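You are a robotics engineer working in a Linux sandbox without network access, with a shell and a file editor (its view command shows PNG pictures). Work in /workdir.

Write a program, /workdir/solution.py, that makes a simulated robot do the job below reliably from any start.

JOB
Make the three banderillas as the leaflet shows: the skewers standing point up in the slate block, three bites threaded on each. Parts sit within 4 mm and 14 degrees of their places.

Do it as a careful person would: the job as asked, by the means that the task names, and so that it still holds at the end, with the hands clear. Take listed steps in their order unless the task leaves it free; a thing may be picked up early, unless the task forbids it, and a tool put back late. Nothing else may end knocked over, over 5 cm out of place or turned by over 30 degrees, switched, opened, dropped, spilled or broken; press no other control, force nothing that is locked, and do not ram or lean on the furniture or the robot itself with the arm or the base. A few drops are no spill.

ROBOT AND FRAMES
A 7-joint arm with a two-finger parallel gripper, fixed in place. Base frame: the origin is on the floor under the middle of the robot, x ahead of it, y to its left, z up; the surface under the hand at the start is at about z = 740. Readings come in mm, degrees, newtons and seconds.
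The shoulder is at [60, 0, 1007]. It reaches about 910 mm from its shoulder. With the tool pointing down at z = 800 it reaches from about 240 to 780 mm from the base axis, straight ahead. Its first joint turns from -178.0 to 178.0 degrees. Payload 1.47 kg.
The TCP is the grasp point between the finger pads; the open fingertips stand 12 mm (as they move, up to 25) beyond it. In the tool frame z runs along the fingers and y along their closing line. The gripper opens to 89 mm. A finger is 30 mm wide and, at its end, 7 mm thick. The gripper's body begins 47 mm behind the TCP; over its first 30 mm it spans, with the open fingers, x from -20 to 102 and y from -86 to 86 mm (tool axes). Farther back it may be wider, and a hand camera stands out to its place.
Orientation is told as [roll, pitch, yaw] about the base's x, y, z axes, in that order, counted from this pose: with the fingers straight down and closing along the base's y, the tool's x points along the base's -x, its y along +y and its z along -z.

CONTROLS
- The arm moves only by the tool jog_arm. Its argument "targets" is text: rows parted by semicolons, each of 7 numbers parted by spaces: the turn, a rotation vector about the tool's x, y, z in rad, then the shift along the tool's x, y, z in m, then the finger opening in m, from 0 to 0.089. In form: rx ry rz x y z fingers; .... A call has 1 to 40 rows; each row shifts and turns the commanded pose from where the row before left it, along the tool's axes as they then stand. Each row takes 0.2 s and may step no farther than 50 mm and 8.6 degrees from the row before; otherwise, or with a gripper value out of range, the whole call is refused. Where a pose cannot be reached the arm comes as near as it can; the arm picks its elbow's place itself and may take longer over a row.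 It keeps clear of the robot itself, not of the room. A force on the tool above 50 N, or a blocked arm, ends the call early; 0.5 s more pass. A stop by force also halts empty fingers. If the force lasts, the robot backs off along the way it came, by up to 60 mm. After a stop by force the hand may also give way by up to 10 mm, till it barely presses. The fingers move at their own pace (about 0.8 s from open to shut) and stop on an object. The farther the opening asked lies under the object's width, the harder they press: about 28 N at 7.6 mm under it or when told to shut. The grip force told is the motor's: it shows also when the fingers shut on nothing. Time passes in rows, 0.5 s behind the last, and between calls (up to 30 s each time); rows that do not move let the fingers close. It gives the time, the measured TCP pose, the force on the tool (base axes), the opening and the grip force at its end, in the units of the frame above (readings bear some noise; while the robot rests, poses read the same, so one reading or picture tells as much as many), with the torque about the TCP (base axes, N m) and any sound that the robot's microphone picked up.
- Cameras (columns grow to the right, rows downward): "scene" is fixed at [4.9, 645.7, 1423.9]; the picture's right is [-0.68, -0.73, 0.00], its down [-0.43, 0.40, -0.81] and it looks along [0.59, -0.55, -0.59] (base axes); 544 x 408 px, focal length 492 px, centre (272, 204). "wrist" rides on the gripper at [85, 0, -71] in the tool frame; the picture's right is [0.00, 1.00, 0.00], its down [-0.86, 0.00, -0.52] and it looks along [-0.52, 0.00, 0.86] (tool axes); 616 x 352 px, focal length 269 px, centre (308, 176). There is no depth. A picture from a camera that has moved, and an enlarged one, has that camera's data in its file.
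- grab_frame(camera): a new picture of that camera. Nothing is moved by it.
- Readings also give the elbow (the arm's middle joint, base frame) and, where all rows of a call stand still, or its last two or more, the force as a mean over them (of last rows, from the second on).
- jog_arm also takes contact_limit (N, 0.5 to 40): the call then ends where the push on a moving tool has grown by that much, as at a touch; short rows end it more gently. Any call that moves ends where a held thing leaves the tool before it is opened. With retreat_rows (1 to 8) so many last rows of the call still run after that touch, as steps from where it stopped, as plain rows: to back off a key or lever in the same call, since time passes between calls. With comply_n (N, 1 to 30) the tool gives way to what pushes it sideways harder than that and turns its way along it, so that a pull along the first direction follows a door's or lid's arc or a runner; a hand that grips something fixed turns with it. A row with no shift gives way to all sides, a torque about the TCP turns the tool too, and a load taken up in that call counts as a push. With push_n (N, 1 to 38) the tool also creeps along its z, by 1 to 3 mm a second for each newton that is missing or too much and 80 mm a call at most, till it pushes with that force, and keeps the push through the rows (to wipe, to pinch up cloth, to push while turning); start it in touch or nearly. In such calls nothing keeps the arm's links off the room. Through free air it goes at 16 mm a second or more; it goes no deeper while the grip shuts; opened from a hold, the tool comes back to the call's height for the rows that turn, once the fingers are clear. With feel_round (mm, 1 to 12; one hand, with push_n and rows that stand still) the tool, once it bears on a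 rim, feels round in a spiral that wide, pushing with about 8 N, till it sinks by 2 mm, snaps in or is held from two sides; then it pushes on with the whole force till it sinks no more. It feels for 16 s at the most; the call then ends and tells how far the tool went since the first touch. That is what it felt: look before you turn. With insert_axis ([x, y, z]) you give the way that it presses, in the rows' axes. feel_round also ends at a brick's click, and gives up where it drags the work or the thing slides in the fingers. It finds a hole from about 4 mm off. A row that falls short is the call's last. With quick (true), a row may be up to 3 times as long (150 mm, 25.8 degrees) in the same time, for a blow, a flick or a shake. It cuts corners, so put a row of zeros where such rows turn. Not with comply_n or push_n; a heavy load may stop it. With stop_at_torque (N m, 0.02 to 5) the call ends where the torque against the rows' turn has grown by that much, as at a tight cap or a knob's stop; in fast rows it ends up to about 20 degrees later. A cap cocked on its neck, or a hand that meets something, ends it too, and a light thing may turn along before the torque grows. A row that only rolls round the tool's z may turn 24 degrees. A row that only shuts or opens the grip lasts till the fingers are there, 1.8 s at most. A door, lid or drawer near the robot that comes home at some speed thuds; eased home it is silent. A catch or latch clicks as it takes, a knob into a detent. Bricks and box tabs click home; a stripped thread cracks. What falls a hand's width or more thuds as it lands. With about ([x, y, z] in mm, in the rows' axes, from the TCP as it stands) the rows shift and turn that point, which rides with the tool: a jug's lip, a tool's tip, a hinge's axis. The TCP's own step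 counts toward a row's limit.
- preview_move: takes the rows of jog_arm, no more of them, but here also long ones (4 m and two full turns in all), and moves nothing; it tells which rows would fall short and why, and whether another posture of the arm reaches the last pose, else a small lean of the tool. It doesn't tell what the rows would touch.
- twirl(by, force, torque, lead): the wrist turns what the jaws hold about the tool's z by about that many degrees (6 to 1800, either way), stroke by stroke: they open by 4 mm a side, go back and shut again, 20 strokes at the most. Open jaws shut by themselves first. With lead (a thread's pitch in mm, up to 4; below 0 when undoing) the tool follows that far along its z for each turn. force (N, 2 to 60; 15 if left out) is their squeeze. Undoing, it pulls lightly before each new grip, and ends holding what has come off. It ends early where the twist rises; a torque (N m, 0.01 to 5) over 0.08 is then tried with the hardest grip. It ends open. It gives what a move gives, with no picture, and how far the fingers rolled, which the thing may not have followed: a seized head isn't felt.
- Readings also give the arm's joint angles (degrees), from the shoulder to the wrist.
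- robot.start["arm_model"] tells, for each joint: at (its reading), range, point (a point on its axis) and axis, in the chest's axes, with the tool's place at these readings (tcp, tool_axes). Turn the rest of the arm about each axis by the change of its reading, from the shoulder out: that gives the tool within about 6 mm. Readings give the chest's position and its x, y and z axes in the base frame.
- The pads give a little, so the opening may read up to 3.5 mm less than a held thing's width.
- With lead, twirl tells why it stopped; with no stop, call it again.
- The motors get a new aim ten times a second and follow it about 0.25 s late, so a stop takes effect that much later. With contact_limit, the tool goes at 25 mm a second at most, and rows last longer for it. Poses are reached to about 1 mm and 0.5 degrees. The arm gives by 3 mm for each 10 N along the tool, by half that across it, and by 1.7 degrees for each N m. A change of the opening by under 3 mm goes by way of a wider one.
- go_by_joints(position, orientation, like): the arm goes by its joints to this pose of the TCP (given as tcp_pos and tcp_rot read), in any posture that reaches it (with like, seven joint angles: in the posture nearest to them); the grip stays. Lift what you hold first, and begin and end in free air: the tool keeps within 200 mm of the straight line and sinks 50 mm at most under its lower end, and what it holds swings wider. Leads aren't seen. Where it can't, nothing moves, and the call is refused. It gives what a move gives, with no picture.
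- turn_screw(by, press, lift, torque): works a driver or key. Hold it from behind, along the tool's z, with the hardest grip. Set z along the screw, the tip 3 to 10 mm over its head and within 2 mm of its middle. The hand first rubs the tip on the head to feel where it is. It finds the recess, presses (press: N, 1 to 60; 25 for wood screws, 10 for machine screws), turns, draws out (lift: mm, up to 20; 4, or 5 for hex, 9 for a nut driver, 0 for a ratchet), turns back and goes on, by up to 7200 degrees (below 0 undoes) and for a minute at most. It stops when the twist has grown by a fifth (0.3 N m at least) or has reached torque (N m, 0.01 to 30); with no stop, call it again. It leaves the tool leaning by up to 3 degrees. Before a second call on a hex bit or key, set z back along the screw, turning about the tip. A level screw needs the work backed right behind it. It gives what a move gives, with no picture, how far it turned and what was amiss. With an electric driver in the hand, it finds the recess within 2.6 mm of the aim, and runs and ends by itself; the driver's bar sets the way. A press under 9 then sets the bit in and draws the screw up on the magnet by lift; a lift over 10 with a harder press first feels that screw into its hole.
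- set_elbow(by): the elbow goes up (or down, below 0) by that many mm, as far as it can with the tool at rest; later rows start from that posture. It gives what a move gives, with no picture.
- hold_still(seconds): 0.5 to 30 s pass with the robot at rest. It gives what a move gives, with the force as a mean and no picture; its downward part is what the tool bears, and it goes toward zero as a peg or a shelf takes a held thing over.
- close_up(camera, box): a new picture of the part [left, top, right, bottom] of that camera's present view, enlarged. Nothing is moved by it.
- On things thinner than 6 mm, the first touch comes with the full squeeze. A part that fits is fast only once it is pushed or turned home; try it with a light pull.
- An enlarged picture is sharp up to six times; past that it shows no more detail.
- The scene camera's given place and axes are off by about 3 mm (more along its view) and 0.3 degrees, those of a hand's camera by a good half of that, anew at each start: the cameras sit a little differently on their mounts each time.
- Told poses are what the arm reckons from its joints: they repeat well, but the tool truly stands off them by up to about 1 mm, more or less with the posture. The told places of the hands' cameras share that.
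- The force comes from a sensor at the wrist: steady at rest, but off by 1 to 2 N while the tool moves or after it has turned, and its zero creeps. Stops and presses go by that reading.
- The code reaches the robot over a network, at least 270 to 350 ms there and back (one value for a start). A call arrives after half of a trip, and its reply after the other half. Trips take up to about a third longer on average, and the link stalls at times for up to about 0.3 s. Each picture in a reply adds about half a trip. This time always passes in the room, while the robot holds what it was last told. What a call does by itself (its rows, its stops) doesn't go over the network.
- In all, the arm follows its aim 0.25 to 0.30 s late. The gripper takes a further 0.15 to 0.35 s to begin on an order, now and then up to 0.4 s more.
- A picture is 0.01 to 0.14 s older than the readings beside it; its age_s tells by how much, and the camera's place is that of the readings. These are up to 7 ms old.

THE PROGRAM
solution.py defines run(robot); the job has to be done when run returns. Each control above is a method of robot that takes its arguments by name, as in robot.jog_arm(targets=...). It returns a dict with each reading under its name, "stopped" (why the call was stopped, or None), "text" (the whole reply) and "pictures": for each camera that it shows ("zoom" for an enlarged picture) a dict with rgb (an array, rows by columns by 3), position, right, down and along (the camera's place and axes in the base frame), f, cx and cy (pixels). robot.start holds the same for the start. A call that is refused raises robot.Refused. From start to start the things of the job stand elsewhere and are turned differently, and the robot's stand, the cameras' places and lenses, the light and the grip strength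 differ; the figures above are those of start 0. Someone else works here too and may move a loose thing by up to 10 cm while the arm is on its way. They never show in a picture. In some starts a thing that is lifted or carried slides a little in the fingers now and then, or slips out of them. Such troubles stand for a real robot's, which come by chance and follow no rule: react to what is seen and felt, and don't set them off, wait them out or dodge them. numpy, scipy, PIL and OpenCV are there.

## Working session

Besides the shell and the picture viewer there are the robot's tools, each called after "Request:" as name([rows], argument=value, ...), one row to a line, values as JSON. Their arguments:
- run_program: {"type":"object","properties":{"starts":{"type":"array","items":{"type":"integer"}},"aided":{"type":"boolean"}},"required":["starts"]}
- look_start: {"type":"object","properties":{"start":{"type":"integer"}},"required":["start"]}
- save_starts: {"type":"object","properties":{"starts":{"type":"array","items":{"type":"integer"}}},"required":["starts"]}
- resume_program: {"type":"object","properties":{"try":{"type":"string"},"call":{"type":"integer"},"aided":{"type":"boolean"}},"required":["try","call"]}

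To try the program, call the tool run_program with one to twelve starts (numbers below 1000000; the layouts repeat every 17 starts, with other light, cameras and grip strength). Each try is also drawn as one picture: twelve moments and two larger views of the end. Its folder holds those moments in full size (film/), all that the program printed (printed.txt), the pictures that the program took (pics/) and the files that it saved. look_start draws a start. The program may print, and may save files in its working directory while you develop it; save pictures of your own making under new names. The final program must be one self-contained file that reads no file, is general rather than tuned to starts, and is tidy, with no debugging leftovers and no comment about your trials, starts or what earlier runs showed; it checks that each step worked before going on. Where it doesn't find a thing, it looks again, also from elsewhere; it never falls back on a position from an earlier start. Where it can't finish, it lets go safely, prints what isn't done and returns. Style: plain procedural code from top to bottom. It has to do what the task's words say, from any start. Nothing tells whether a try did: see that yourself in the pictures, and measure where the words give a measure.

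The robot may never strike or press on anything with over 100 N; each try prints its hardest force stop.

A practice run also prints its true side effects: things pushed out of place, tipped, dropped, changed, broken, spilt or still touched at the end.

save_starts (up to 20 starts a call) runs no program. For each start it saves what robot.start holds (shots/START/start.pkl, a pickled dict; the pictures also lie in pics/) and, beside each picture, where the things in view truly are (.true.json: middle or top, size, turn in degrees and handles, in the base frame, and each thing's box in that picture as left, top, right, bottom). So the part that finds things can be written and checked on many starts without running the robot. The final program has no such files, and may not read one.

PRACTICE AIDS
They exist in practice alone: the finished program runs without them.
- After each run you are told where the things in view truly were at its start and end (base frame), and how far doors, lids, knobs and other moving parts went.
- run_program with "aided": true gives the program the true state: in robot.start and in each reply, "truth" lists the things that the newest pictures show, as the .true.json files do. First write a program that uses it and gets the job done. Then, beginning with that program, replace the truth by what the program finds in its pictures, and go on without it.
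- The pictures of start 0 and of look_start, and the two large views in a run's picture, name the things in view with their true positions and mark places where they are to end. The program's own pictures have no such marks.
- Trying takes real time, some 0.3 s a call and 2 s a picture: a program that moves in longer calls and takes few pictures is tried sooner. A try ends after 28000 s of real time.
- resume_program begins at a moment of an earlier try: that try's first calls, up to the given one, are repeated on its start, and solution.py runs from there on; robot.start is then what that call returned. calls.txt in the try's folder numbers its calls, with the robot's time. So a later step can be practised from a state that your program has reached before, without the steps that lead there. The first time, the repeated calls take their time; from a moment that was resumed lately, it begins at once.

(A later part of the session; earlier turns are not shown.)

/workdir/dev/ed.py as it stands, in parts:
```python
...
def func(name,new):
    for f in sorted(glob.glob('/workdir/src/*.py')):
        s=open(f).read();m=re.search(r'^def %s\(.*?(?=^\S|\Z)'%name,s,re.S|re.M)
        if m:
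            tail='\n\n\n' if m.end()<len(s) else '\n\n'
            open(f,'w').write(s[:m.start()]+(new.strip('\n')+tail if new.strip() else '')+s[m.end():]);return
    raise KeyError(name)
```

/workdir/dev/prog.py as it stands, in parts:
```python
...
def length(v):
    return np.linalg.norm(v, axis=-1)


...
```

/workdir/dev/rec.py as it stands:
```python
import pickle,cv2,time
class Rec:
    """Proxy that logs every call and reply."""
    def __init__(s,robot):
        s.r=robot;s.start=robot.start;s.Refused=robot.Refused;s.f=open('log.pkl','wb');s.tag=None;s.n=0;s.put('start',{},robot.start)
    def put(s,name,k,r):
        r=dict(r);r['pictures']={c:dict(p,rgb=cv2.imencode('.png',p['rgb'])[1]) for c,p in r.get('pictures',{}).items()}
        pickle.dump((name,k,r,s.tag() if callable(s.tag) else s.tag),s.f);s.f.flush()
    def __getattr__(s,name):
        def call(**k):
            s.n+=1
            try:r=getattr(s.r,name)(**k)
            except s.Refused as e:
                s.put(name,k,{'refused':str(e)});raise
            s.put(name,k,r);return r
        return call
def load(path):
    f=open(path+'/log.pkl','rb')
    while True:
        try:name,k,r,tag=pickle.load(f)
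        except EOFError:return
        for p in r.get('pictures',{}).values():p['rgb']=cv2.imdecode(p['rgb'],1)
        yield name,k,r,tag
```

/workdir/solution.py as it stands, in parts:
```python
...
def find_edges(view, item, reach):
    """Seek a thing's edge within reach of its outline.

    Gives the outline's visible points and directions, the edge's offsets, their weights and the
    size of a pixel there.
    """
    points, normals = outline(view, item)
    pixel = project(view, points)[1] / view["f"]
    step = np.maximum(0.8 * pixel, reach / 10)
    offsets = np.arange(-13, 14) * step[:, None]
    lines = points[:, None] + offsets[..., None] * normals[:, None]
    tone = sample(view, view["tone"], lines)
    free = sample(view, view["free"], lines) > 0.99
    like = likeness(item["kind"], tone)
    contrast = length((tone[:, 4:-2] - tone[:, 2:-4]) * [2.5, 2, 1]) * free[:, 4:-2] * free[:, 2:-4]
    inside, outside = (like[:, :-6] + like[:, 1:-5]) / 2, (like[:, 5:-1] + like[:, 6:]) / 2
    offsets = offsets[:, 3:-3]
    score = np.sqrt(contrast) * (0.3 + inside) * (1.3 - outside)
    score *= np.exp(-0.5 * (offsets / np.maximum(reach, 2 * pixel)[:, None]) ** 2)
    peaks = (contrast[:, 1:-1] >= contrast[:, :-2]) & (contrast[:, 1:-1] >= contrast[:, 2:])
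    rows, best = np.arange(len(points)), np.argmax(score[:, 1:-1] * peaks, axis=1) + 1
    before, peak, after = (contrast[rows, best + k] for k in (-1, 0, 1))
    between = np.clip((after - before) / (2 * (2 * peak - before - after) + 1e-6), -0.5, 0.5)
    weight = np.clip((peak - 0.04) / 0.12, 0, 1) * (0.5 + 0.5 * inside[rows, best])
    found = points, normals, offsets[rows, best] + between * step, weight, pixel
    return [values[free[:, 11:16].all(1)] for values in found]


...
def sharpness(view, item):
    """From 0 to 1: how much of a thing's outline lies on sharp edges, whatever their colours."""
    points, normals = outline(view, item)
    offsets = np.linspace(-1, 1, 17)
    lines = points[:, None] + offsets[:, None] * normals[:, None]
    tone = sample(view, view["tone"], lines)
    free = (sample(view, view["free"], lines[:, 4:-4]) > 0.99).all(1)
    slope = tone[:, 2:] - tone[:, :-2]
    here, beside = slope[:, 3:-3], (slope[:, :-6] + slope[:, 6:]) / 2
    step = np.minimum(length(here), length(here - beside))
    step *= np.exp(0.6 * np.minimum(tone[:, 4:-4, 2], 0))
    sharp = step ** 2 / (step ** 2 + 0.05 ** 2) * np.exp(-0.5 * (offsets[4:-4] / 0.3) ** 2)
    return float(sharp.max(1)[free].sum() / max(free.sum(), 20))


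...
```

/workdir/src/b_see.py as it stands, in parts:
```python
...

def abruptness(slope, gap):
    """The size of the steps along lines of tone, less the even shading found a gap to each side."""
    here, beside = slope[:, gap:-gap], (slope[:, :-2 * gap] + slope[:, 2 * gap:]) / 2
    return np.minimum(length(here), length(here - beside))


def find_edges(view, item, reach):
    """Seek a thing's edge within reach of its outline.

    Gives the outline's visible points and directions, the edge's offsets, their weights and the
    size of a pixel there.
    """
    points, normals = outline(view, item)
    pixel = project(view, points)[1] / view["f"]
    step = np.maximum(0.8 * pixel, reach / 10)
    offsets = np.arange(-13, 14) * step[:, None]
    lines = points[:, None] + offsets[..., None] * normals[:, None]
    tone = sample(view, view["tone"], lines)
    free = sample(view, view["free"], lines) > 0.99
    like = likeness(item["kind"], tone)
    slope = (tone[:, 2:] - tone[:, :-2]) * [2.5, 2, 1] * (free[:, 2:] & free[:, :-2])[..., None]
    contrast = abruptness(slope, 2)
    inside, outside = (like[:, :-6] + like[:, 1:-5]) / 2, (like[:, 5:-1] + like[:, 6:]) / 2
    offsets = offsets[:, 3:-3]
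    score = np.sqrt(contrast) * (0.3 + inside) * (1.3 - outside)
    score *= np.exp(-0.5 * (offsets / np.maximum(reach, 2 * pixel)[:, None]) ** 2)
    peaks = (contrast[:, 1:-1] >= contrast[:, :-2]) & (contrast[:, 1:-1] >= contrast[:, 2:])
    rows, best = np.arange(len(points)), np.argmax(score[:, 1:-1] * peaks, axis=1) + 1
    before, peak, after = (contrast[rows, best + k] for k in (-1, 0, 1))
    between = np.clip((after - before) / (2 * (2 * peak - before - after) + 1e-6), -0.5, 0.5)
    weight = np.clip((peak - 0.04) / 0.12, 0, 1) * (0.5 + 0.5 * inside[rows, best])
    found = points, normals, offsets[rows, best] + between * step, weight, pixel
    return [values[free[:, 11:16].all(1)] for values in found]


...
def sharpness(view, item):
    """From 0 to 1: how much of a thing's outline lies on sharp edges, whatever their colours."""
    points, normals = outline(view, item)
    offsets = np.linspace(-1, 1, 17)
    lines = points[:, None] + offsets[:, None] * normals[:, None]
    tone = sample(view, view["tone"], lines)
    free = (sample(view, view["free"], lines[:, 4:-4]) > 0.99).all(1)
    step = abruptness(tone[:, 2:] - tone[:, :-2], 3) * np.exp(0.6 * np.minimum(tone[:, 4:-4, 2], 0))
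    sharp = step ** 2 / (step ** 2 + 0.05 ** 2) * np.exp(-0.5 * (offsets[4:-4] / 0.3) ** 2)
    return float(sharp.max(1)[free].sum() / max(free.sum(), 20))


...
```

```bash
cd /workdir; cat src/e_task.py
```

```text
# ---------------------------------------------------------------- looking

def take_frame():
    return make_view(S["robot"].grab_frame(camera="wrist")["pictures"]["wrist"])


def take_zoom(frame, points, margin):
    """An enlarged picture of the part of a frame that holds these points and a margin round them."""
    pixels, depth = project(frame, np.atleast_2d(points))
    whole = np.array(frame["free"].shape[::-1], float)
    needed = np.ptp(pixels, axis=0) + 2 * margin * frame["f"] / depth.mean()
    half = whole / 2 * np.clip((needed / whole).max(), 1 / 6, 1)
    middle = np.clip((pixels.min(0) + pixels.max(0)) / 2, half, whole - half)
    reply = S["robot"].close_up(camera="wrist", box=np.r_[middle - half, middle + half].tolist())
    return make_view(reply["pictures"]["zoom"])


def update_slate(frame):
    """Measure the block anew; if it is not where it was, seek it in the frame. False if not seen."""
    old = dict(S["slate"], p=np.r_[S["slate"]["p"][:2], TABLE + SIZE["slate"][2] / 2])
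    hiding = seated_parts() + ([carried(S["held"], S["p"], S["R"])] if S["held"] else [])
    view = dict(frame, free=frame["free"] * (1 - silhouette(frame, hiding, 3)))
    slate = fit([view], old, (5, 5, 0.4, 0, 0, 2))
    if slate["match"] < 0.45:
        for slate in find_slabs([view], "slate", 1):
            if slate["R"][:, 0] @ old["R"][:, 0] < 0:
                slate["R"] = slate["R"] @ turn([0, 0, 180])
    if slate["match"] >= 0.45:
        S["slate"] = slate
    return slate["match"] >= 0.45


def update_loose(frame):
    """Forget the loose parts that are gone from their places and take up the new ones in a frame."""
    def still_there(part):
        shown = presence(frame, part)
        return shown is None or shown > 0.3

    S["loose"] = [part for part in S["loose"] if still_there(part)]
    known = S["leaflet"] + seated_parts()
    for spot, kinds in likely_spots(frame, sorted(set(PARTS)), known + S["loose"])[:20]:
        if sample(frame, silhouette(frame, S["loose"], 1), spot[None])[0] > 0.5:
            continue
        zoom = take_zoom(frame, spot, 110 if kinds[0] == "skewer" else 35)
        part = max((identify(zoom, kind, spot) for kind in kinds), key=lambda part: part["merit"])
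        if part["merit"] > 0.55:
            S["loose"] = [other for other in S["loose"] if length(other["p"] - part["p"]) > 11] + [part]


def survey():
    """Look the table over from high up. False if the block is not found."""
    for radius, height, tilt in ((400, 320, -45), (350, 340, -30)):
        postures = [survey_posture(bearing, radius, height, tilt) for bearing in (15, 45, -15)]
        frames = []
        for joints in postures:
            if not take_posture(joints):
                jog([arm_pose(joints)[:2]])
            if not S["camera shift"].any():
                set_fingers(50)
                zoom = take_zoom(take_frame(), S["p"] + 15 * S["R"][:, 2], 26)
                error = camera_error(zoom)
                if error is not None:
                    S["camera shift"] = error
            frames.append(take_frame())
        S["leaflet"] = []
        S["leaflet"] = find_leaflet(frames)
        S["boards"] = find_slabs(frames, "board", 3)
        for S["slate"] in find_slabs(frames, "slate", 1):
            for joints in postures[2], postures[0], postures[1]:
                travel(joints)
                update_loose(take_frame())
            return True
    return False


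def loose_of(kind):
    return [part for part in S["loose"] if part["kind"] == kind]


def search(kind):
    """Look from one place after another till a loose part of this kind is known."""
    rounds = ((400, 320, -45), (310, 280, -20), (520, 300, -50))
    for (radius, height, tilt), bearing in itertools.product(rounds, (0, -30, 30, 60)):
        joints = survey_posture(bearing, radius, height, tilt)
        if loose_of(kind):
            break
        if joints is not None and room_at(joints, obstacles()) > 20 and travel(joints):
            update_loose(take_frame())
    return bool(loose_of(kind))


def look_at(point):
    """Bring the camera over a point of the table and update what is known there. Gives the frame."""
    bearing, radius = heading(point - SHOULDER), length((point - SHOULDER)[:2])
    around = obstacles()
    for back in range(70, 400, 40):
        back = min(back, radius - 370)
        joints = survey_posture(bearing, radius - back, 200, -16 - back / 7)
        if joints is not None and joints[3] > 55 and strain(joints) < 1.5 and room_at(joints, around) > 20:
            drift = abs(S["joints"] - joints).max() if travel(joints) else 0
            if drift > 60:
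                unwind()
                travel(joints)
            elif drift > 25:
                take_posture(joints)
            break
    frame = take_frame()
    update_loose(frame)
    return frame


def look_closely(frame, part):
    """Measure a loose part anew in an enlarged picture. False if it is not there."""
    zoom = take_zoom(frame, points_of([part]), 15)
    seen = identify(zoom, part["kind"], part["p"])
    if seen["merit"] > 0.55:
        part.update(seen)
    return seen["merit"] > 0.55


def forget(part):
    S["loose"] = [other for other in S["loose"] if other is not part]


def held_skewer(views, part):
    """The pose of the held skewer, which may have slid or swung between the pads."""
    pieces = PIECES["skewer"] + [rectangle(*np.array(SIZE["skewer"]) / 2, 5)]
    fits = []
    for along, across, pitch in itertools.product((0, -5, 5, -10), (0, -4, 4), (0, -12, 12, -24, 24)):
        R = turn(S["R"][:, 1] * pitch) @ part["R"]
        grip = part["p"] + part["R"][:, 2] * 12 + np.cross(R[:, 2], S["R"][:, 1]) * across
        guess = dict(thing("skewer", grip + R[:, 2] * (along - 12), R), pieces=pieces)
        fits.append(fit(views, guess, (2, 1, 2, 0.7, 8, 0.7), S["R"], (3, 3, 2, 1.2, 0.8)))
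        if fits[0]["match"] > 0.68:
            break
    return max(fits, key=lambda seen: seen["match"] - length(seen["p"] - part["p"]) / 200)


def held_bite(view, part):
    """The pose of the held bite: the mouth of its hole is found first, then the outline round it."""
    kind, half, closing = part["kind"], SIZE[part["kind"]][2] / 2, S["R"][:, 1]
    swung = [dict(part, R=turn(closing * pitch) @ part["R"]) for pitch in (0, -30, 30)]
    mouth, plain = max((find_hole(view, guess, 8) for guess in swung), key=lambda found: found[1])
    rolls = range(-9, 10, 3) if kind in BARREL_END else (0,)
    guesses = []
    for pitch in range(-40, 41, 2):
        pitched = turn(closing * pitch) @ part["R"]
        middle, fitting = find_hole(view, thing(kind, mouth - pitched[:, 2] * half, pitched), 1)
        ray = unit(middle - view["at"])
        for roll, deeper in itertools.product(rolls, range(-6, 9, 2)):
            R = turn(np.cross(closing, pitched[:, 2]) * roll) @ pitched
            depth = (part["p"] + R[:, 2] * half - view["at"]) @ ray + deeper
            guess = thing(kind, view["at"] + ray * depth - R[:, 2] * half, R)
            guess["match"] = sharpness(view, guess)
            guess["merit"] = (guess["match"] + 0.3 * fitting - 0.04 * np.log1p(np.hypot(pitch, roll) / 3)
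                              - 0.03 * np.log1p(length(guess["p"] - part["p"])))
            guesses.append(guess)
    return max(guesses, key=lambda guess: guess["merit"]) if plain > 0.3 else dict(part, match=0.0)


def measure_held(frame):
    """Find how the held part sits in the fingers now. False if it is not seen well."""
    part = carried(S["held"], S["p"], S["R"])
    zoom = take_zoom(frame, pieces_of(part)[0], 10)
    if part["kind"] == "skewer":
        seen = held_skewer([zoom, frame], part)
    else:
        seen = held_bite(zoom, carried(S["gripped"], S["p"], S["R"]))
    if seen["match"] > 0.3:
        S["held"] = in_tool(seen, S["p"], S["R"])
    return seen["match"] > 0.3


def seen_seated(frame, layer, hole):
    """The part at a seat, with how high and how askew it sits, or None if none shows there."""
    seat = seat_of(layer, hole)
    kind = seat["kind"]
    views = [take_zoom(frame, pieces_of(seat)[0], 14)]
    if kind == "skewer":
        handle, shaft = PIECES[kind]
        seat["pieces"] = [handle[handle[:, 2] > 0], shaft]
        views.append(frame)
    yaws = (0, 20, -20, 45) if kind == "cheese" else (0,)
    fits = [fit(views, dict(seat, p=seat["p"] + UP * lift, R=turn([0, 0, yaw]) @ seat["R"]),
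                (0.5, 0.5, 2, 0, 0, 12 * (kind == "cheese")), reaches=(3, 2, 1.2, 0.8))
            for yaw in yaws for lift in (0, 7)]
    seen = max(fits, key=lambda part: part["match"] - length(part["p"] - seat["p"]) / 100)
    seen["high"] = seen["p"][2] - seat["p"][2]
    seen["askew"] = abs((heading(seen["R"][:, 0] @ seat["R"]) + 45) % 90 - 45)
    return seen if seen["match"] > 0.35 else None


def inspect_block():
    """Look at the block from the side and count what sits at each hole. False if it is not seen."""
    around, postures = obstacles(), []
    for side, swing, (back, tilt) in itertools.product((90, 270), range(-40, 41, 20),
                                                       ((160, -62), (125, -55))):
        yaw = heading(S["slate"]["R"][:, 0]) + side + swing
        joints = reach(S["slate"]["p"] + turn([0, 0, yaw]) @ [back, 0, 130], tool_axes(yaw, tilt), around)
        if joints is not None and room_at(joints, around) > 20:
            postures.append((strain(joints) + abs(swing) / 40 - back / 100, joints))
    if not postures or not travel(min(postures, key=lambda option: option[0])[1]):
        return False
    frame = take_frame()
    if not update_slate(frame):
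        return False
    for hole, count in enumerate(S["built"]):
        layers = range(min(count, len(LAYERS) - 1), -1, -1)
        S["built"][hole] = next((layer + 1 for layer in layers if seen_seated(frame, layer, hole)), 0)
    return True


# ---------------------------------------------------------------- handling

def still_held():
    """Whether the fingers still have the part. If not, it is to be sought under the hand."""
    if S["held"] and abs(S["width"] - grip_width(S["held"])) > 5.5:
        S["lost at"] = carried(S["held"], S["p"], S["R"])["p"]
        S["held"] = None
    return S["held"] is not None


def pick(part, plan):
    """Take a loose part with a planned grip, after a last look from just over it."""
    S["opening"] = plan["opening"]
    S["misses"].append((part["p"], plan["R"]))
    if not travel(plan["above"], HOVER):
        return False
    frame = take_frame()
    seen = fit([take_zoom(frame, points_of([part]), 10)], part, (5, 5, 0, 0, 0, 4))
    if seen["match"] < 0.4 or length(seen["p"] - part["p"]) > 5:
        S["misses"].pop()
        return False
    p, R = plan["p"] + seen["p"] - part["p"], plan["R"]
    if not jog([(p + UP * (HOVER - 8), R)]):
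        return False
    jog([(p, R)], step=4, contact_limit=5)
    if S["p"][2] > p[2] + 2.5:
        rise(p[2] + HOVER - S["p"][2])
        return False
    width = grip_width(plan["held"])
    set_fingers(width - 9)
    if abs(S["width"] - width) > 3.5:
        set_fingers(plan["opening"])
        rise(HOVER)
        return False
    forget(part)
    S.update({"held": plan["held"], "gripped": plan["held"], "up in tool": R[2]})
    rise(HOVER)
    return still_held()


def let_go(clear_by):
    set_fingers(S["width"] + 10)
    S["held"] = None
    rise(clear_by)


def park(layer=None, hole=None):
    """Put the held part down on a free spot of the table."""
    measure_held(take_frame())
    plan = plan_parking(S["held"], layer, hole) or plan_parking(S["held"], None, None)
    if plan and travel(plan["above"], HOVER) and still_held():
        jog([(plan["p"], plan["R"])], step=4, contact_limit=4)
    elif still_held():
        jog([(S["p"] - UP * (S["p"][2] - TABLE), S["R"])], step=4, contact_limit=4)
    if still_held():
        S["loose"].append(carried(S["held"], S["p"], S["R"]))
        let_go(HOVER)


def line_up(layer, hole):
    """Carry the held part over its seat and measure both there. Gives the plan, or None."""
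    inspected = False
    for _ in range(5):
        plan = still_held() and plan_seat(S["held"], S["R"], layer, hole, obstacles())
        if not plan:
            return None
        planned = seat_pose(S["held"], layer, hole, plan["yaw"])
        dip = entry_height(layer, hole) + 20 - plan["short"]
        if not travel(plan["above"], dip) or not still_held():
            return None
        frame = take_frame()
        if not measure_held(frame):
            return None
        if not update_slate(frame) and not inspected:
            inspected = inspect_block()
            continue
        p, R = seat_pose(S["held"], layer, hole, plan["yaw"])
        if length(p - planned[0]) < 4 and length(turn_vector(R.T @ planned[1])) < 5:
            return dict(plan, p=p, R=R)
    return None


def lower_onto_seat(layer, hole):
    """Lower the held part onto its seat, trying a little to each side if it meets a rim."""
    nudge = 1.5 if LAYERS[layer][hole] in SQUARE else 2.5
    for ahead, aside in ((0, 0), (0, 0), (1, 0), (-1, 0), (0, 1), (0, -1)):
        plan = line_up(layer, hole)
        if plan is None:
            return False
        R, entry = plan["R"], entry_height(layer, hole)
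        p = plan["p"] + nudge * (ahead * np.cross(R[:, 1], UP) + aside * R[:, 1])
        if jog([(p + UP * (entry + 14), R), (p + UP * (entry + 4), R)], step=4, contact_limit=4):
            if layer == 0:
                wiggle = [(p + turn([0, 0, 60 * k]) @ [1, 0, entry + 1 - k / 4], R) for k in range(26)]
                jog(wiggle + [(p + UP * plan["short"], R)], step=2, contact_limit=12)
            elif jog([(p + UP * (entry - 10), R)], step=2, contact_limit=4):
                jog([(p + UP * plan["short"], R)], step=5, contact_limit=6)
        if still_held() and S["p"][2] < p[2] + entry - (6 if layer == 0 else 12):
            return True
        rise(p[2] + entry + 20 - S["p"][2])
    return False


def release_at_seat(layer, hole):
    """Let go and see that the part sits home and square; if not, take hold of it once more."""
    width = SIZE[LAYERS[layer][hole]][0]
    S["held"] = None
    for attempt in range(3):
        if attempt:
            set_fingers(width - 4)
        set_fingers(width + 10)
        seen = seen_seated(take_frame(), layer, hole)
        home = seen is not None and seen["askew"] < 8 and seen["high"] < 4
        if home or seen is None:
            break
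    rise(seat_of(0, hole)["p"][2] + POINT + 45 - S["p"][2])
    return home


def square_up(layer, hole):
    """Turn a threaded cube square to the block by closing the fingers on it."""
    cube, R = seat_of(layer, hole), tool_axes(heading(S["slate"]["R"][:, 0]), -40)
    held = in_tool(cube, grip_position(cube, R, 36, 0, True), R)
    plan = plan_seat(held, S["R"], layer, hole, obstacles(without=cube))
    S["opening"] = 36
    if plan and travel(plan["above"], entry_height(layer, hole) + 20):
        p, R = seat_pose(held, layer, hole, plan["yaw"])
        jog([(p + UP * plan["short"], R)], step=5, contact_limit=4)
        release_at_seat(layer, hole)


def add_part(layer, hole):
    """One try at bringing a part to its seat, or at making that possible. True once it sits there."""
    kind = LAYERS[layer][hole]
    if S["lost at"] is not None:
        look_at(S["lost at"])
        S["lost at"] = None
    if not search(kind):
        return False
    spot = max(loose_of(kind), key=lambda part: length(part["p"] - SHOULDER))["p"]
    frame = look_at(spot)
    part = min(loose_of(kind), key=lambda part: length(part["p"] - spot), default=None)
    if part is None or length(part["p"] - spot) > 40:
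        return False
    if not look_closely(frame, part):
        forget(part)
        return False
    plan = plan_pick(part, obstacles(without=part), layer, hole)
    if make_room(part, plan):
        return False
    if plan and pick(part, plan):
        if plan["direct"] and lower_onto_seat(layer, hole) and release_at_seat(layer, hole):
            S["built"][hole] += 1
            return True
        if still_held():
            park(layer, hole)
        if plan["direct"] and inspect_block() and S["built"][hole] > layer and kind == "cheese":
            square_up(layer, hole)
    return S["built"][hole] > layer


def make_room(part, plan):
    """If a part's best grip is poor, move away a neighbour that is easier to take. True if tried."""
    def distance(other):
        return length(points_of([other]) - part["p"]).min()

    if plan and plan["cost"] < 6.5:
        return False
    for other in sorted(S["loose"], key=distance):
        if other is not part and distance(other) < (40 if plan else 150):
            moving = plan_pick(other, obstacles(without=other))
            if moving and (plan is None or moving["cost"] < plan["cost"]):
                if pick(other, moving):
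                    park()
                return True
    return False


def build():
    """Work through the leaflet's steps till they are seen to be done or one cannot be."""
    steps = [(layer, hole) for layer in range(len(LAYERS)) for hole in hole_order(layer)]
    tries = dict.fromkeys(steps, 0)

    def next_step():
        return next(((layer, hole) for layer, hole in steps if S["built"][hole] <= layer), None)

    while next_step() and tries[next_step()] < 14:
        tries[next_step()] += 1
        add_part(*next_step())
        if not next_step():
            inspect_block()


def run(robot):
    S.clear()
    S.update({"robot": robot, "cast": None, "camera shift": np.zeros(3), "slate": None, "boards": [],
              "leaflet": [], "loose": [], "built": [0, 0, 0], "held": None, "lost at": None,
              "misses": []})
    note(robot.start)
    S.update(aim=(S["p"], S["R"]), opening=min(S["width"], 89))
    if not survey():
        print("Not done: the slate block was not found.")
        return
    build()
    rise(max(TABLE + 220 - S["p"][2], 0))
    for hole, count in enumerate(S["built"]):
        if count < len(LAYERS):
            missing = ", ".join(kinds[hole] for kinds in LAYERS[count:])
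            print("Not done: banderilla %d lacks: %s." % (hole + 1, missing))
```

```bash
cd /workdir; cat dev/ed.py dev/reg.py dev/held2.py dev/build.py dev/odd.sh dev/tr.sh; ls runs | tail -30
```

```text
import glob,re
def sub(old,new,count=1):
    hits=[f for f in sorted(glob.glob('/workdir/src/*.py')) if old in open(f).read()]
    assert hits,('not found',old[:60])
    if count==1:assert len(hits)==1 and open(hits[0]).read().count(old)==1,('ambiguous',old[:60])
    for f in hits:
        s=open(f).read();open(f,'w').write(s.replace(old,new))
def func(name,new):
    for f in sorted(glob.glob('/workdir/src/*.py')):
        s=open(f).read();m=re.search(r'^def %s\(.*?(?=^\S|\Z)'%name,s,re.S|re.M)
        if m:
            tail='\n\n\n' if m.end()<len(s) else '\n\n'
            open(f,'w').write(s[:m.start()]+(new.strip('\n')+tail if new.strip() else '')+s[m.end():]);return
    raise KeyError(name)
"""Regression of hover fits / look_closely / slate fits / seen_seated on logged views."""
import sys,pickle,os,glob;sys.path.insert(0,'/workdir/dev')
from rv import *
def parse(l):
    m=re.search(r'([a-z]+(?: olive)?)(\[.*?\]) ax(\[.*?\]) yaw(-?\d+)',l);a=np.array(eval(m[3]))
    return thing(m[1],eval(m[2]),turn([0,0,float(m[4])])@turn([0,0 if abs(a[2])>.7 else 90,0]))
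def collect(run):
    f='/tmp/reg_%s.pkl'%run
    if os.path.exists(f):return pickle.load(open(f,'rb'))
    E={};boards=[];slate=None;built=[0,0,0];held=None
    for l in open(f'/workdir/runs/{run}/trace.txt'):
        if not l[0].isdigit():continue
        i=int(l.split()[0]);ctx=dict(boards=boards,slate=slate,built=list(built))
        if 'find_slabs -> [board' in l:boards=[parse('board'+x) for x in l.split('board')[1:]]
        if 'find_slabs -> [slate' in l and slate is None:slate=parse(l)
        m=re.search(r'add_part\[(\d), (\d)\] -> True',l)
        if m:built[int(m[2])]=int(m[1])+1
        if 'look_closely ->' in l:last=parse(l);E[i]=('close',last,ctx,'True' in l)
        if ' fit ->' in l:E[i]=('hover',last,ctx,parse(l))
        if 'seen_seated ->' in l and 'None' not in l:E[i]=('seated',parse(l),ctx,None)
        if 'measure_held ->' in l:held=parse(l);a=unit(np.array(eval(re.search(r'ax(\[.*?\])',l)[1])));x=unit(np.cross([0,1,0],a));held['R']=np.column_stack([x,np.cross(a,x),a]);hi=i
        if 'update_slate' in l:
            if held and hi==i:E[i-1]=('slate',held,ctx,None)
            slate=parse(l)
    V=replay(run,max(E),lambda i,t:i in E);out=[]
    for i,e in E.items():
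        v=V[i];v['tone']=np.float16(v['tone']);v['free']=np.uint8(v['free']);v.pop('rgb');v['run']=run;out.append((v,*e))
    pickle.dump(out,open(f,'wb'));return out
def work(run):
    O=[]
    for v,what,part,ctx,x in collect(run):
        if what not in WH:continue
        v=dict(v,tone=np.float32(v['tone']),free=np.float32(v['free']));at(v);S.update(ctx,leaflet=[],loose=[]);k=part['kind']
        if what=='close':s=identify(v,k,part['p']);sc=s['merit']
        if what=='hover':s=prog.refind(v,part) if hasattr(prog,'refind') else fit([v],part,(5,5,0,0,0,4));sc=s['match']
        if what=='seated':
            if k=='skewer':continue
            layer=[k in L for L in LAYERS].index(True);hole=int(np.argmin([length(seat_of(layer,h)['p']-part['p']) for h in range(3)]))
            prog.take_zoom=lambda *a:v;s=seen_seated(v,layer,hole) or dict(part,match=0);sc=s['match']
        if what=='slate':S['held']=part;ok=update_slate(v);s=S['slate'];sc=s.get('match',0)*ok;k='slate'
        T=[t for t in v['truth'] if KN.get(t['name'],t['name'][:5])==k]
        if not T:continue
        c=s['p']+(44*s['R'][:,2] if k=='skewer' else 0);c0=part['p']+(44*part['R'][:,2] if k=='skewer' else 0);t=min(T,key=lambda t:length(t['centre']-c))
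        gone=what!='slate' and length(t['centre']-c0)>15
        O.append((what+'-gone'*int(gone),k,sc,length((c-t['centre'])[:2]),c[2]-t['centre'][2],run[1:3]+'_'+run[9:]+':%d'%v['i']))
    return O
WH=[a for a in sys.argv[1:] if 'start' not in a] or ['close','hover','seated','slate']
if __name__=='__main__':
    from multiprocessing import Pool
    cv2.setNumThreads(1)
    runs=[a for a in sys.argv[1:] if 'start' in a] or [f.split('/')[1] for f in sorted(glob.glob('runs/02[235]*/trace.txt')) if '025_start5' not in f]
    with Pool(2) as P:O=sum(P.map(work,runs,1),[])
    for key in sorted({o[:2] for o in O}):
        o=[x for x in O if x[:2]==key];a=np.array([x[2:5] for x in o])
        print('%-11s %-11s n%3d score mean %.2f min %.2f max %.2f (%s) xy mean %.1f max %.1f (%s) z %.1f..%.1f'%(*key,len(o),a[:,0].mean(),a[:,0].min(),a[:,0].max(),o[a[:,0].argmin()][5],a[:,1].mean(),a[:,1].max(),o[a[:,1].argmax()][5],a[:,2].min(),a[:,2].max()))
"""All gate zooms of held bites with true in-tool pose; cache /tmp/held2.pkl"""
import sys,pickle,os;sys.path.insert(0,'/workdir/dev')
from rv import *
def collect(runs):
    C=pickle.load(open('/tmp/held2.pkl','rb')) if os.path.exists('/tmp/held2.pkl') else {};new=False
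    for run in runs:
        if run in C:continue
        L=open(f'/workdir/runs/{run}/trace.txt').read().split('\n');ids={};n=0;new=True
        for l in L:
            if ' pick -> True' in l:pk=int(l.split()[0]);n=0
            m=re.match(r'(\d+) .*measure_held -> \w+ ([a-z ]+)\[',l)
            if m and n<2 and m[2]!='skewer':ids[int(m[1])]=m[2],pk;n+=1
        V=replay(run,max(ids),lambda i,t:i in ids);C[run]=[]
        for i,(k,pk) in ids.items():
            v=V[i];near=lambda v:min([t for t in v['truth'] if KN.get(t['name'])==k],key=lambda t:length(t['centre']-v['p']))
            R=V[pk]['R'];t0=near(V[pk]);up=abs(np.cos(np.radians(t0['tilt'])))>.7
            z=UP if up else unit(np.cross(R[:,1],UP));z=z*np.sign(z@R[:,0]);x=unit(np.cross(R[:,1],z))
            HR=R.T@np.column_stack([x,np.cross(z,x),z])
            P=np.array([(near(V[j])['centre']-V[j]['p'])@V[j]['R'] for j in range(pk,i+1) if 'truth' in V[j]['r']])
            now=P[length(P-P[-1])<1.8].mean(0);then=P[length(P-P[0])<1.8].mean(0)
            v.update(kind=k,run=run,true=thing(k,now,HR),prior=thing(k,then,HR),up=up,t=near(v));C[run].append(v)
    if new:pickle.dump(C,open('/tmp/held2.pkl','wb'))
    return [v for r in runs for v in C[r]]
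RUNS=['022_start0','022_start3','023_start8','023_start12','023_start13','023_start14']
def one(a):
    k,mode=a;v=D[k];at(v);rng=np.random.default_rng(k+100*mode);pr=dict(v['prior']);h=SIZE[v['kind']][2]/2
    pr['p']=pr['p']*[1,0,1]+rng.normal(0,.6,3)*[1,0,1]
    if mode>=1:a=rng.uniform(0,7);pr['p']=pr['p']+4*np.array([np.cos(a),0,np.sin(a)])
    if mode>=2:pr['R']=turn([0,rng.choice([-20,20]),0])@pr['R']
    s=prog.held_bite(v,carried(pr,v['p'],v['R']));s.pop('pieces',0);n=carried(v['true'],v['p'],v['R'])
    d=(s['p']-s['R'][:,2]*h-n['p']+n['R'][:,2]*h)@n['R'];ang=np.degrees(s['R'][:,2]@n['R'])[:2]
    return d,ang,s
if __name__=='__main__':
    from multiprocessing import Pool
    cv2.setNumThreads(1)
    D=sorted(collect(RUNS+[a for a in sys.argv[1:] if 'start' in a]),key=lambda v:(v['kind'],v['up']));ims=[]
    for mode in (0,1,2):
        with Pool() as P:O=P.map(one,[(k,mode) for k in range(len(D))])
        print('mode',mode)
        for key in sorted({(v['kind'],v['up']) for v in D}):
            o=[x for x,v in zip(O,D) if (v['kind'],v['up'])==key];d=np.array([x[0] for x in o]);a=np.array([x[1] for x in o])
            print('  %-12s up%d n%2d'%(*key,len(o)),'bottom mean',d.mean(0).round(1),'sd',d.std(0).round(1),'max',abs(d).max(0).round(1),'ang',a.mean(0).round(1),a.std(0).round(1),abs(a).max(0).round(0),'m%.2f'%min(x[2]['match'] for x in o))
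        for x,v in sorted(zip(O,D),key=lambda e:-abs(e[0][0][0]))[:5]:
            im=draw(v,[x[2]])[:,150:470].copy();cv2.putText(im,'%s:%d %.1f'%(v['run'][9:],v['i'],x[0][0]),(5,20),0,.7,(0,255,0),2);ims.append(im)
    mont(ims,5,'/workdir/pics/a.png')
import glob,sys
src=''.join(open(f).read() for f in sorted(glob.glob('/workdir/src/*.py')))
open('/workdir/dev/prog.py','w').write(src)
if 'final' in sys.argv:open('/workdir/solution.py','w').write(src)
if 'dev' in sys.argv:open('/workdir/solution.py','w').write(src+open('/workdir/dev/wrap.py').read())
#!/bin/bash
for r in "$@"; do echo "== $r"; /workdir/dev/tr.sh $r | grep -E "False|None|STOP|END|park|make_room|square_up|Error|cpu|loose" | grep -v "lower False\|^[0-3]\?[0-9] loose" | cut -c1-${W:-140}; done
#!/bin/bash
# tr.sh run from to
awk -v a=${2:-0} -v b=${3:-99999} '$1+0>=a && $1+0<=b' /workdir/runs/$1/trace.txt | grep -E '^[0-9]' | sed -E 's/ ax\[0.0, 0.0, 1.0\]//; s/, /,/g; s/ -> / /; s/ +/ /g; s/stopped in (row [0-9]+).*/\1/; s/^([0-9]+) [0-9]+s/\1/' | cut -c1-170
014_start24
014_start25
014_start26
014_start29
014_start30
014_start32
014_start33
015_start0
015_start2
016_start0
016_start2
017_start0
018_start0
019_start0
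020_start0
021_start0
021_start2
022_start0
022_start3
023_start12
023_start13
023_start14
023_start8
024_start4
025_start25
025_start30
025_start5
025_start6
025_start7
025_start9
```

```bash
cd /workdir; cat > /tmp/e1.py <<'E'
import sys;sys.path.insert(0,'dev');from ed import *
sub('''    slope = (tone[:, 2:] - tone[:, :-2]) * [2.5, 2, 1] * (free[:, 2:] & free[:, :-2])[..., None]
    contrast = abruptness(slope, 2)
''','''    contrast = length((tone[:, 4:-2] - tone[:, 2:-4]) * [2.5, 2, 1]) * free[:, 4:-2] * free[:, 2:-4]
''')
func('abruptness','')
sub('''    step = abruptness(tone[:, 2:] - tone[:, :-2], 3) * np.exp(0.6 * np.minimum(tone[:, 4:-4, 2], 0))
''','''    slope = tone[:, 2:] - tone[:, :-2]
    here, shading = slope[:, 3:-3], (slope[:, :-6] + slope[:, 6:]) / 2
    step = np.minimum(length(here), length(here - shading))
    step *= np.exp(0.6 * np.minimum(tone[:, 4:-4, 2], 0))  # dark tones are grainy
''')
sub('if seen["match"] < 0.4 or length','if seen["match"] < 0.22 or length')
E
python /tmp/e1.py; python dev/build.py; python dev/reg.py; cat dev/rv.py | head -60; nproc
```

```text
close       black olive n 18 score mean 0.92 min 0.71 max 1.13 (23_8:421) xy mean 0.8 max 2.0 (23_13:553) z 0.5..1.1
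close       cheese      n 28 score mean 1.34 min 0.94 max 1.45 (25_7:89) xy mean 0.7 max 1.5 (23_14:161) z -0.1..0.0
close       chorizo     n 12 score mean 1.29 min 0.88 max 1.41 (23_13:186) xy mean 0.6 max 1.3 (22_0:185) z 0.0..0.9
close       green olive n 31 score mean 1.13 min 0.79 max 1.35 (23_12:278) xy mean 0.8 max 1.8 (22_0:328) z 0.0..1.2
close       onion       n 11 score mean 1.31 min 1.00 max 1.44 (23_8:232) xy mean 0.8 max 1.3 (23_14:248) z 0.5..0.5
close       pepper      n 23 score mean 1.22 min 1.00 max 1.35 (23_8:211) xy mean 0.7 max 1.4 (25_25:310) z 0.5..0.5
close       skewer      n 43 score mean 0.90 min 0.44 max 0.96 (25_25:94) xy mean 0.8 max 1.6 (25_9:35) z 0.0..0.0
hover       black olive n 18 score mean 0.53 min 0.30 max 0.65 (25_25:432) xy mean 1.3 max 2.7 (25_25:438) z 0.5..1.2
hover       cheese      n 26 score mean 0.92 min 0.73 max 0.99 (25_9:154) xy mean 0.8 max 2.1 (25_7:92) z -0.1..0.0
hover       chorizo     n 12 score mean 0.88 min 0.73 max 0.95 (23_13:189) xy mean 0.9 max 2.1 (25_30:200) z 0.0..0.8
hover       green olive n 31 score mean 0.77 min 0.57 max 0.95 (25_6:252) xy mean 1.1 max 3.1 (23_12:281) z 0.0..1.2
hover       onion       n 11 score mean 0.81 min 0.50 max 0.94 (23_8:235) xy mean 0.9 max 1.7 (22_0:281) z 0.5..0.5
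hover       pepper      n 22 score mean 0.76 min 0.47 max 0.90 (25_25:313) xy mean 0.7 max 1.3 (25_6:187) z 0.5..0.5
hover       skewer      n 42 score mean 0.78 min 0.59 max 0.85 (23_13:49) xy mean 1.3 max 3.1 (23_13:88) z 0.0..0.0
hover-gone  cheese      n  2 score mean 0.02 min 0.00 max 0.04 (25_25:262) xy mean 58.8 max 65.6 (25_25:262) z 0.0..0.0
hover-gone  pepper      n  1 score mean 0.06 min 0.06 max 0.06 (22_0:237) xy mean 83.7 max 83.7 (22_0:237) z 0.5..0.5
seated      black olive n 28 score mean 0.68 min 0.54 max 0.78 (22_3:484) xy mean 1.3 max 2.9 (23_14:350) z -2.3..2.1
seated      cheese      n 34 score mean 0.85 min 0.43 max 0.98 (25_9:146) xy mean 1.4 max 2.8 (22_0:231) z -1.9..2.7
seated      chorizo     n 15 score mean 0.79 min 0.58 max 0.87 (25_30:213) xy mean 1.1 max 2.6 (22_0:273) z -0.8..1.3
seated      green olive n 74 score mean 0.64 min 0.48 max 0.77 (25_30:318) xy mean 1.4 max 4.6 (22_0:380) z -4.2..1.6
seated      onion       n 30 score mean 0.71 min 0.58 max 0.78 (25_9:299) xy mean 1.2 max 2.9 (22_0:353) z -0.9..1.2
seated      pepper      n 40 score mean 0.63 min 0.41 max 0.86 (25_25:350) xy mean 1.1 max 3.5 (22_0:275) z -1.7..1.6
slate       slate       n271 score mean 0.87 min 0.00 max 0.99 (23_12:287) xy mean 2.6 max 296.8 (23_13:434) z -0.6..0.5
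"""Replay helpers: views of a recorded run."""
import sys,re;sys.path.insert(0,'/workdir/dev')
from rec import load
from prog import *
import prog
from p1 import draw,mont,KN
def replay(run,upto=10**9,want=None):
    run='/workdir/runs/'+run
    S.update(cast=None,boards=[],slate=None,leaflet=[],loose=[],built=[0,0,0],held=None,misses=[]);S['camera shift']=np.zeros(3)
    m=re.search(r'(\d+) \d+s +camera_error -> (\[.*?\])',open(run+'/trace.txt').read());out={};T=[]
    for i,(n,k,r,tag) in enumerate(load(run)):
        if i>upto:break
        if m and i>int(m[1]):S['camera shift']=np.array(eval(m[2]))
        if 'tcp_pos' in r:note(r)
        T=r.get('truth',T)
        v={'i':i,'tag':tag,'n':n,'p':S['p'],'R':S['R'],'w':S['width'],'k':k,'truth':T,'r':{a:b for a,b in r.items() if a!='pictures'}}
        if n in('grab_frame','close_up') and 'pictures' in r and (S['cast'] is None or want is None or want(i,tag)):
            p=list(r['pictures'].values())[0];v.update(make_view(p));v['rgb']=p['rgb']
        out[i]=v
    return out
def at(v):S.update(p=v['p'],R=v['R'],width=v['w'])
if __name__=='__main__':
    ids=list(map(int,sys.argv[3:]));ims=[]
    for i,(n,k,r,tag) in enumerate(load('/workdir/runs/'+sys.argv[1])):
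        if i in ids:
            im=cv2.resize(list(r['pictures'].values())[0]['rgb'],(616,352));cv2.putText(im,str(i),(5,20),0,.7,(0,255,0),2);ims.append(im)
        if i>=max(ids):break
    mont(ims,int(sys.argv[2]),'/workdir/pics/a.png')
2
```

```bash
cd /workdir; time python dev/held2.py 025_start25 025_start30 025_start9 025_start6 025_start7
```

```text
mode 0
  black olive  up0 n12 bottom mean [1.7 0.3 0.1] sd [0.3 0.4 0.8] max [2.1 1.1 1.3] ang [ 0.2 -0.2] [2.8 0.8] [4. 3.] m0.86
  black olive  up1 n11 bottom mean [0.3 0.1 0.4] sd [0.6 0.3 0.9] max [1.2 0.5 2.2] ang [-0.2 -0. ] [0.6 0. ] [2. 0.] m0.80
  cheese       up0 n 5 bottom mean [ 0.2  0.  -2. ] sd [0.5 0.5 0.4] max [1.1 0.8 2.7] ang [-0.  0.] [0. 0.] [0. 0.] m0.90
  cheese       up1 n30 bottom mean [ 1.  -0.1  0.1] sd [1.4 0.6 1.3] max [3.9 2.  2.4] ang [-3.1  0. ] [4.4 0. ] [12.  0.] m0.82
  chorizo      up0 n 3 bottom mean [1.4 2.3 1.9] sd [1.1 2.8 1.8] max [2.8 6.2 4.3] ang [-9.  0.] [12.7  0. ] [27.  0.] m0.45
  chorizo      up1 n12 bottom mean [ 0.6 -0.4  0.5] sd [0.8 0.3 1. ] max [2.1 0.9 2.2] ang [-1.2 -0. ] [1.3 0. ] [4. 0.] m0.89
  green olive  up0 n21 bottom mean [ 0.8 -0.5  0.9] sd [1.  0.8 1. ] max [3.3 2.  2.7] ang [1.  0.4] [2.5 1.4] [6. 3.] m0.85
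  green olive  up1 n21 bottom mean [0.4 0.1 0.4] sd [0.4 0.4 0.7] max [1.4 1.4 2. ] ang [-0.3 -0. ] [0.9 0. ] [4. 0.] m0.87
  onion        up1 n12 bottom mean [ 0.4 -0.1 -0.4] sd [0.5 0.4 0.5] max [1.4 1.  1. ] ang [ 0. -0.] [0. 0.] [0. 0.] m0.82
  pepper       up1 n27 bottom mean [ 0.2 -0.1  0.8] sd [0.5 0.6 0.9] max [1.3 1.6 2.3] ang [-0.4  0. ] [0.8 0. ] [2. 0.] m0.83
mode 1
  black olive  up0 n12 bottom mean [1.9 0.1 0.6] sd [0.7 0.6 0.9] max [3.8 1.1 2.1] ang [0.3 0.2] [2.4 1.5] [4. 3.] m0.84
  black olive  up1 n11 bottom mean [0.3 0.1 0.5] sd [0.5 0.3 0.9] max [1.2 0.5 1.9] ang [-0.2 -0. ] [1. 0.] [2. 0.] m0.84
  cheese       up0 n 5 bottom mean [ 0.1  0.  -2.2] sd [0.6 0.5 0.7] max [0.8 0.8 3.2] ang [-0.  0.] [0. 0.] [0. 0.] m0.89
  cheese       up1 n30 bottom mean [ 0.8 -0.1 -0.2] sd [1.3 0.7 1.3] max [4.  2.  2.5] ang [-2.7  0. ] [3.8 0. ] [12.  0.] m0.75
  chorizo      up0 n 3 bottom mean [-2.1  2.6 -1.4] sd [4.1 3.3 3.6] max [7.8 7.2 6.3] ang [0. 0.] [0. 0.] [0. 0.] m0.36
  chorizo      up1 n12 bottom mean [ 0.6 -0.4  0.8] sd [0.7 0.3 0.9] max [1.4 0.9 2. ] ang [-1.2  0. ] [1. 0.] [2. 0.] m0.89
  green olive  up0 n21 bottom mean [ 0.9 -0.4  1.1] sd [0.9 0.8 1. ] max [3.1 2.  3.5] ang [1.  0.3] [2.8 2. ] [6. 6.] m0.85
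  green olive  up1 n21 bottom mean [0.2 0.1 0.8] sd [0.4 0.4 1.1] max [1.3 1.4 2.3] ang [-0.2 -0. ] [0.6 0. ] [2. 0.] m0.88
  onion        up1 n12 bottom mean [ 0.5 -0.1 -0.4] sd [0.5 0.5 0.9] max [1.2 1.  1.5] ang [-0.3  0. ] [0.7 0. ] [2. 0.] m0.82
  pepper       up1 n27 bottom mean [ 0.2 -0.1  1.2] sd [0.5 0.5 0.6] max [1.2 1.6 2.7] ang [-0.4 -0.2] [0.8 0.8] [2. 3.] m0.82
mode 2
  black olive  up0 n12 bottom mean [1.6 0.1 0.3] sd [0.4 0.5 1.3] max [2.4 1.1 2.1] ang [0.5 0.2] [3.3 0.8] [4. 3.] m0.86
  black olive  up1 n11 bottom mean [0.2 0.1 0.9] sd [0.4 0.3 1.1] max [1.1 0.5 3.1] ang [-0.4 -0. ] [0.8 0. ] [2. 0.] m0.83
  cheese       up0 n 5 bottom mean [ 0.2  0.  -1.6] sd [0.7 0.5 0.5] max [1.6 0.8 2.2] ang [0.8 0. ] [1. 0.] [2. 0.] m0.85
  cheese       up1 n30 bottom mean [ 2.2 -0.1  0.2] sd [2.1 0.7 2. ] max [7.8 2.  6.8] ang [-6.8  0. ] [6.2 0. ] [21.  0.] m0.81
  chorizo      up0 n 3 bottom mean [-1.3  2.4 -0.6] sd [4.5 2.8 2.9] max [7.6 6.3 4.1] ang [ 0.6 -0. ] [15.2  0. ] [20.  0.] m0.54
  chorizo      up1 n12 bottom mean [ 1.6 -0.4  0.4] sd [1.2 0.3 1.1] max [3.2 0.9 2.3] ang [-4.7 -0. ] [3.4 0. ] [10.  0.] m0.90
  green olive  up0 n21 bottom mean [ 0.9 -0.5  0.9] sd [1.  0.9 1.5] max [2.8 2.  4.2] ang [0.8 0.4] [3.  1.9] [6. 6.] m0.86
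  green olive  up1 n21 bottom mean [0.3 0.1 0.5] sd [0.4 0.4 1.1] max [1.3 1.4 3. ] ang [-0.4 -0. ] [1. 0.] [4. 0.] m0.87
  onion        up1 n12 bottom mean [ 0.5 -0.1 -0.1] sd [0.5 0.4 0.8] max [1.5 1.  1.5] ang [-0.7  0. ] [0.9 0. ] [2. 0.] m0.84
  pepper       up1 n27 bottom mean [ 0.1 -0.   1.3] sd [0.5 0.6 0.9] max [1.  1.4 3.2] ang [-0.4 -0.1] [0.9 0.6] [2. 3.] m0.84
real	3m36.317s
user	6m31.166s
sys	0m20.093s
```

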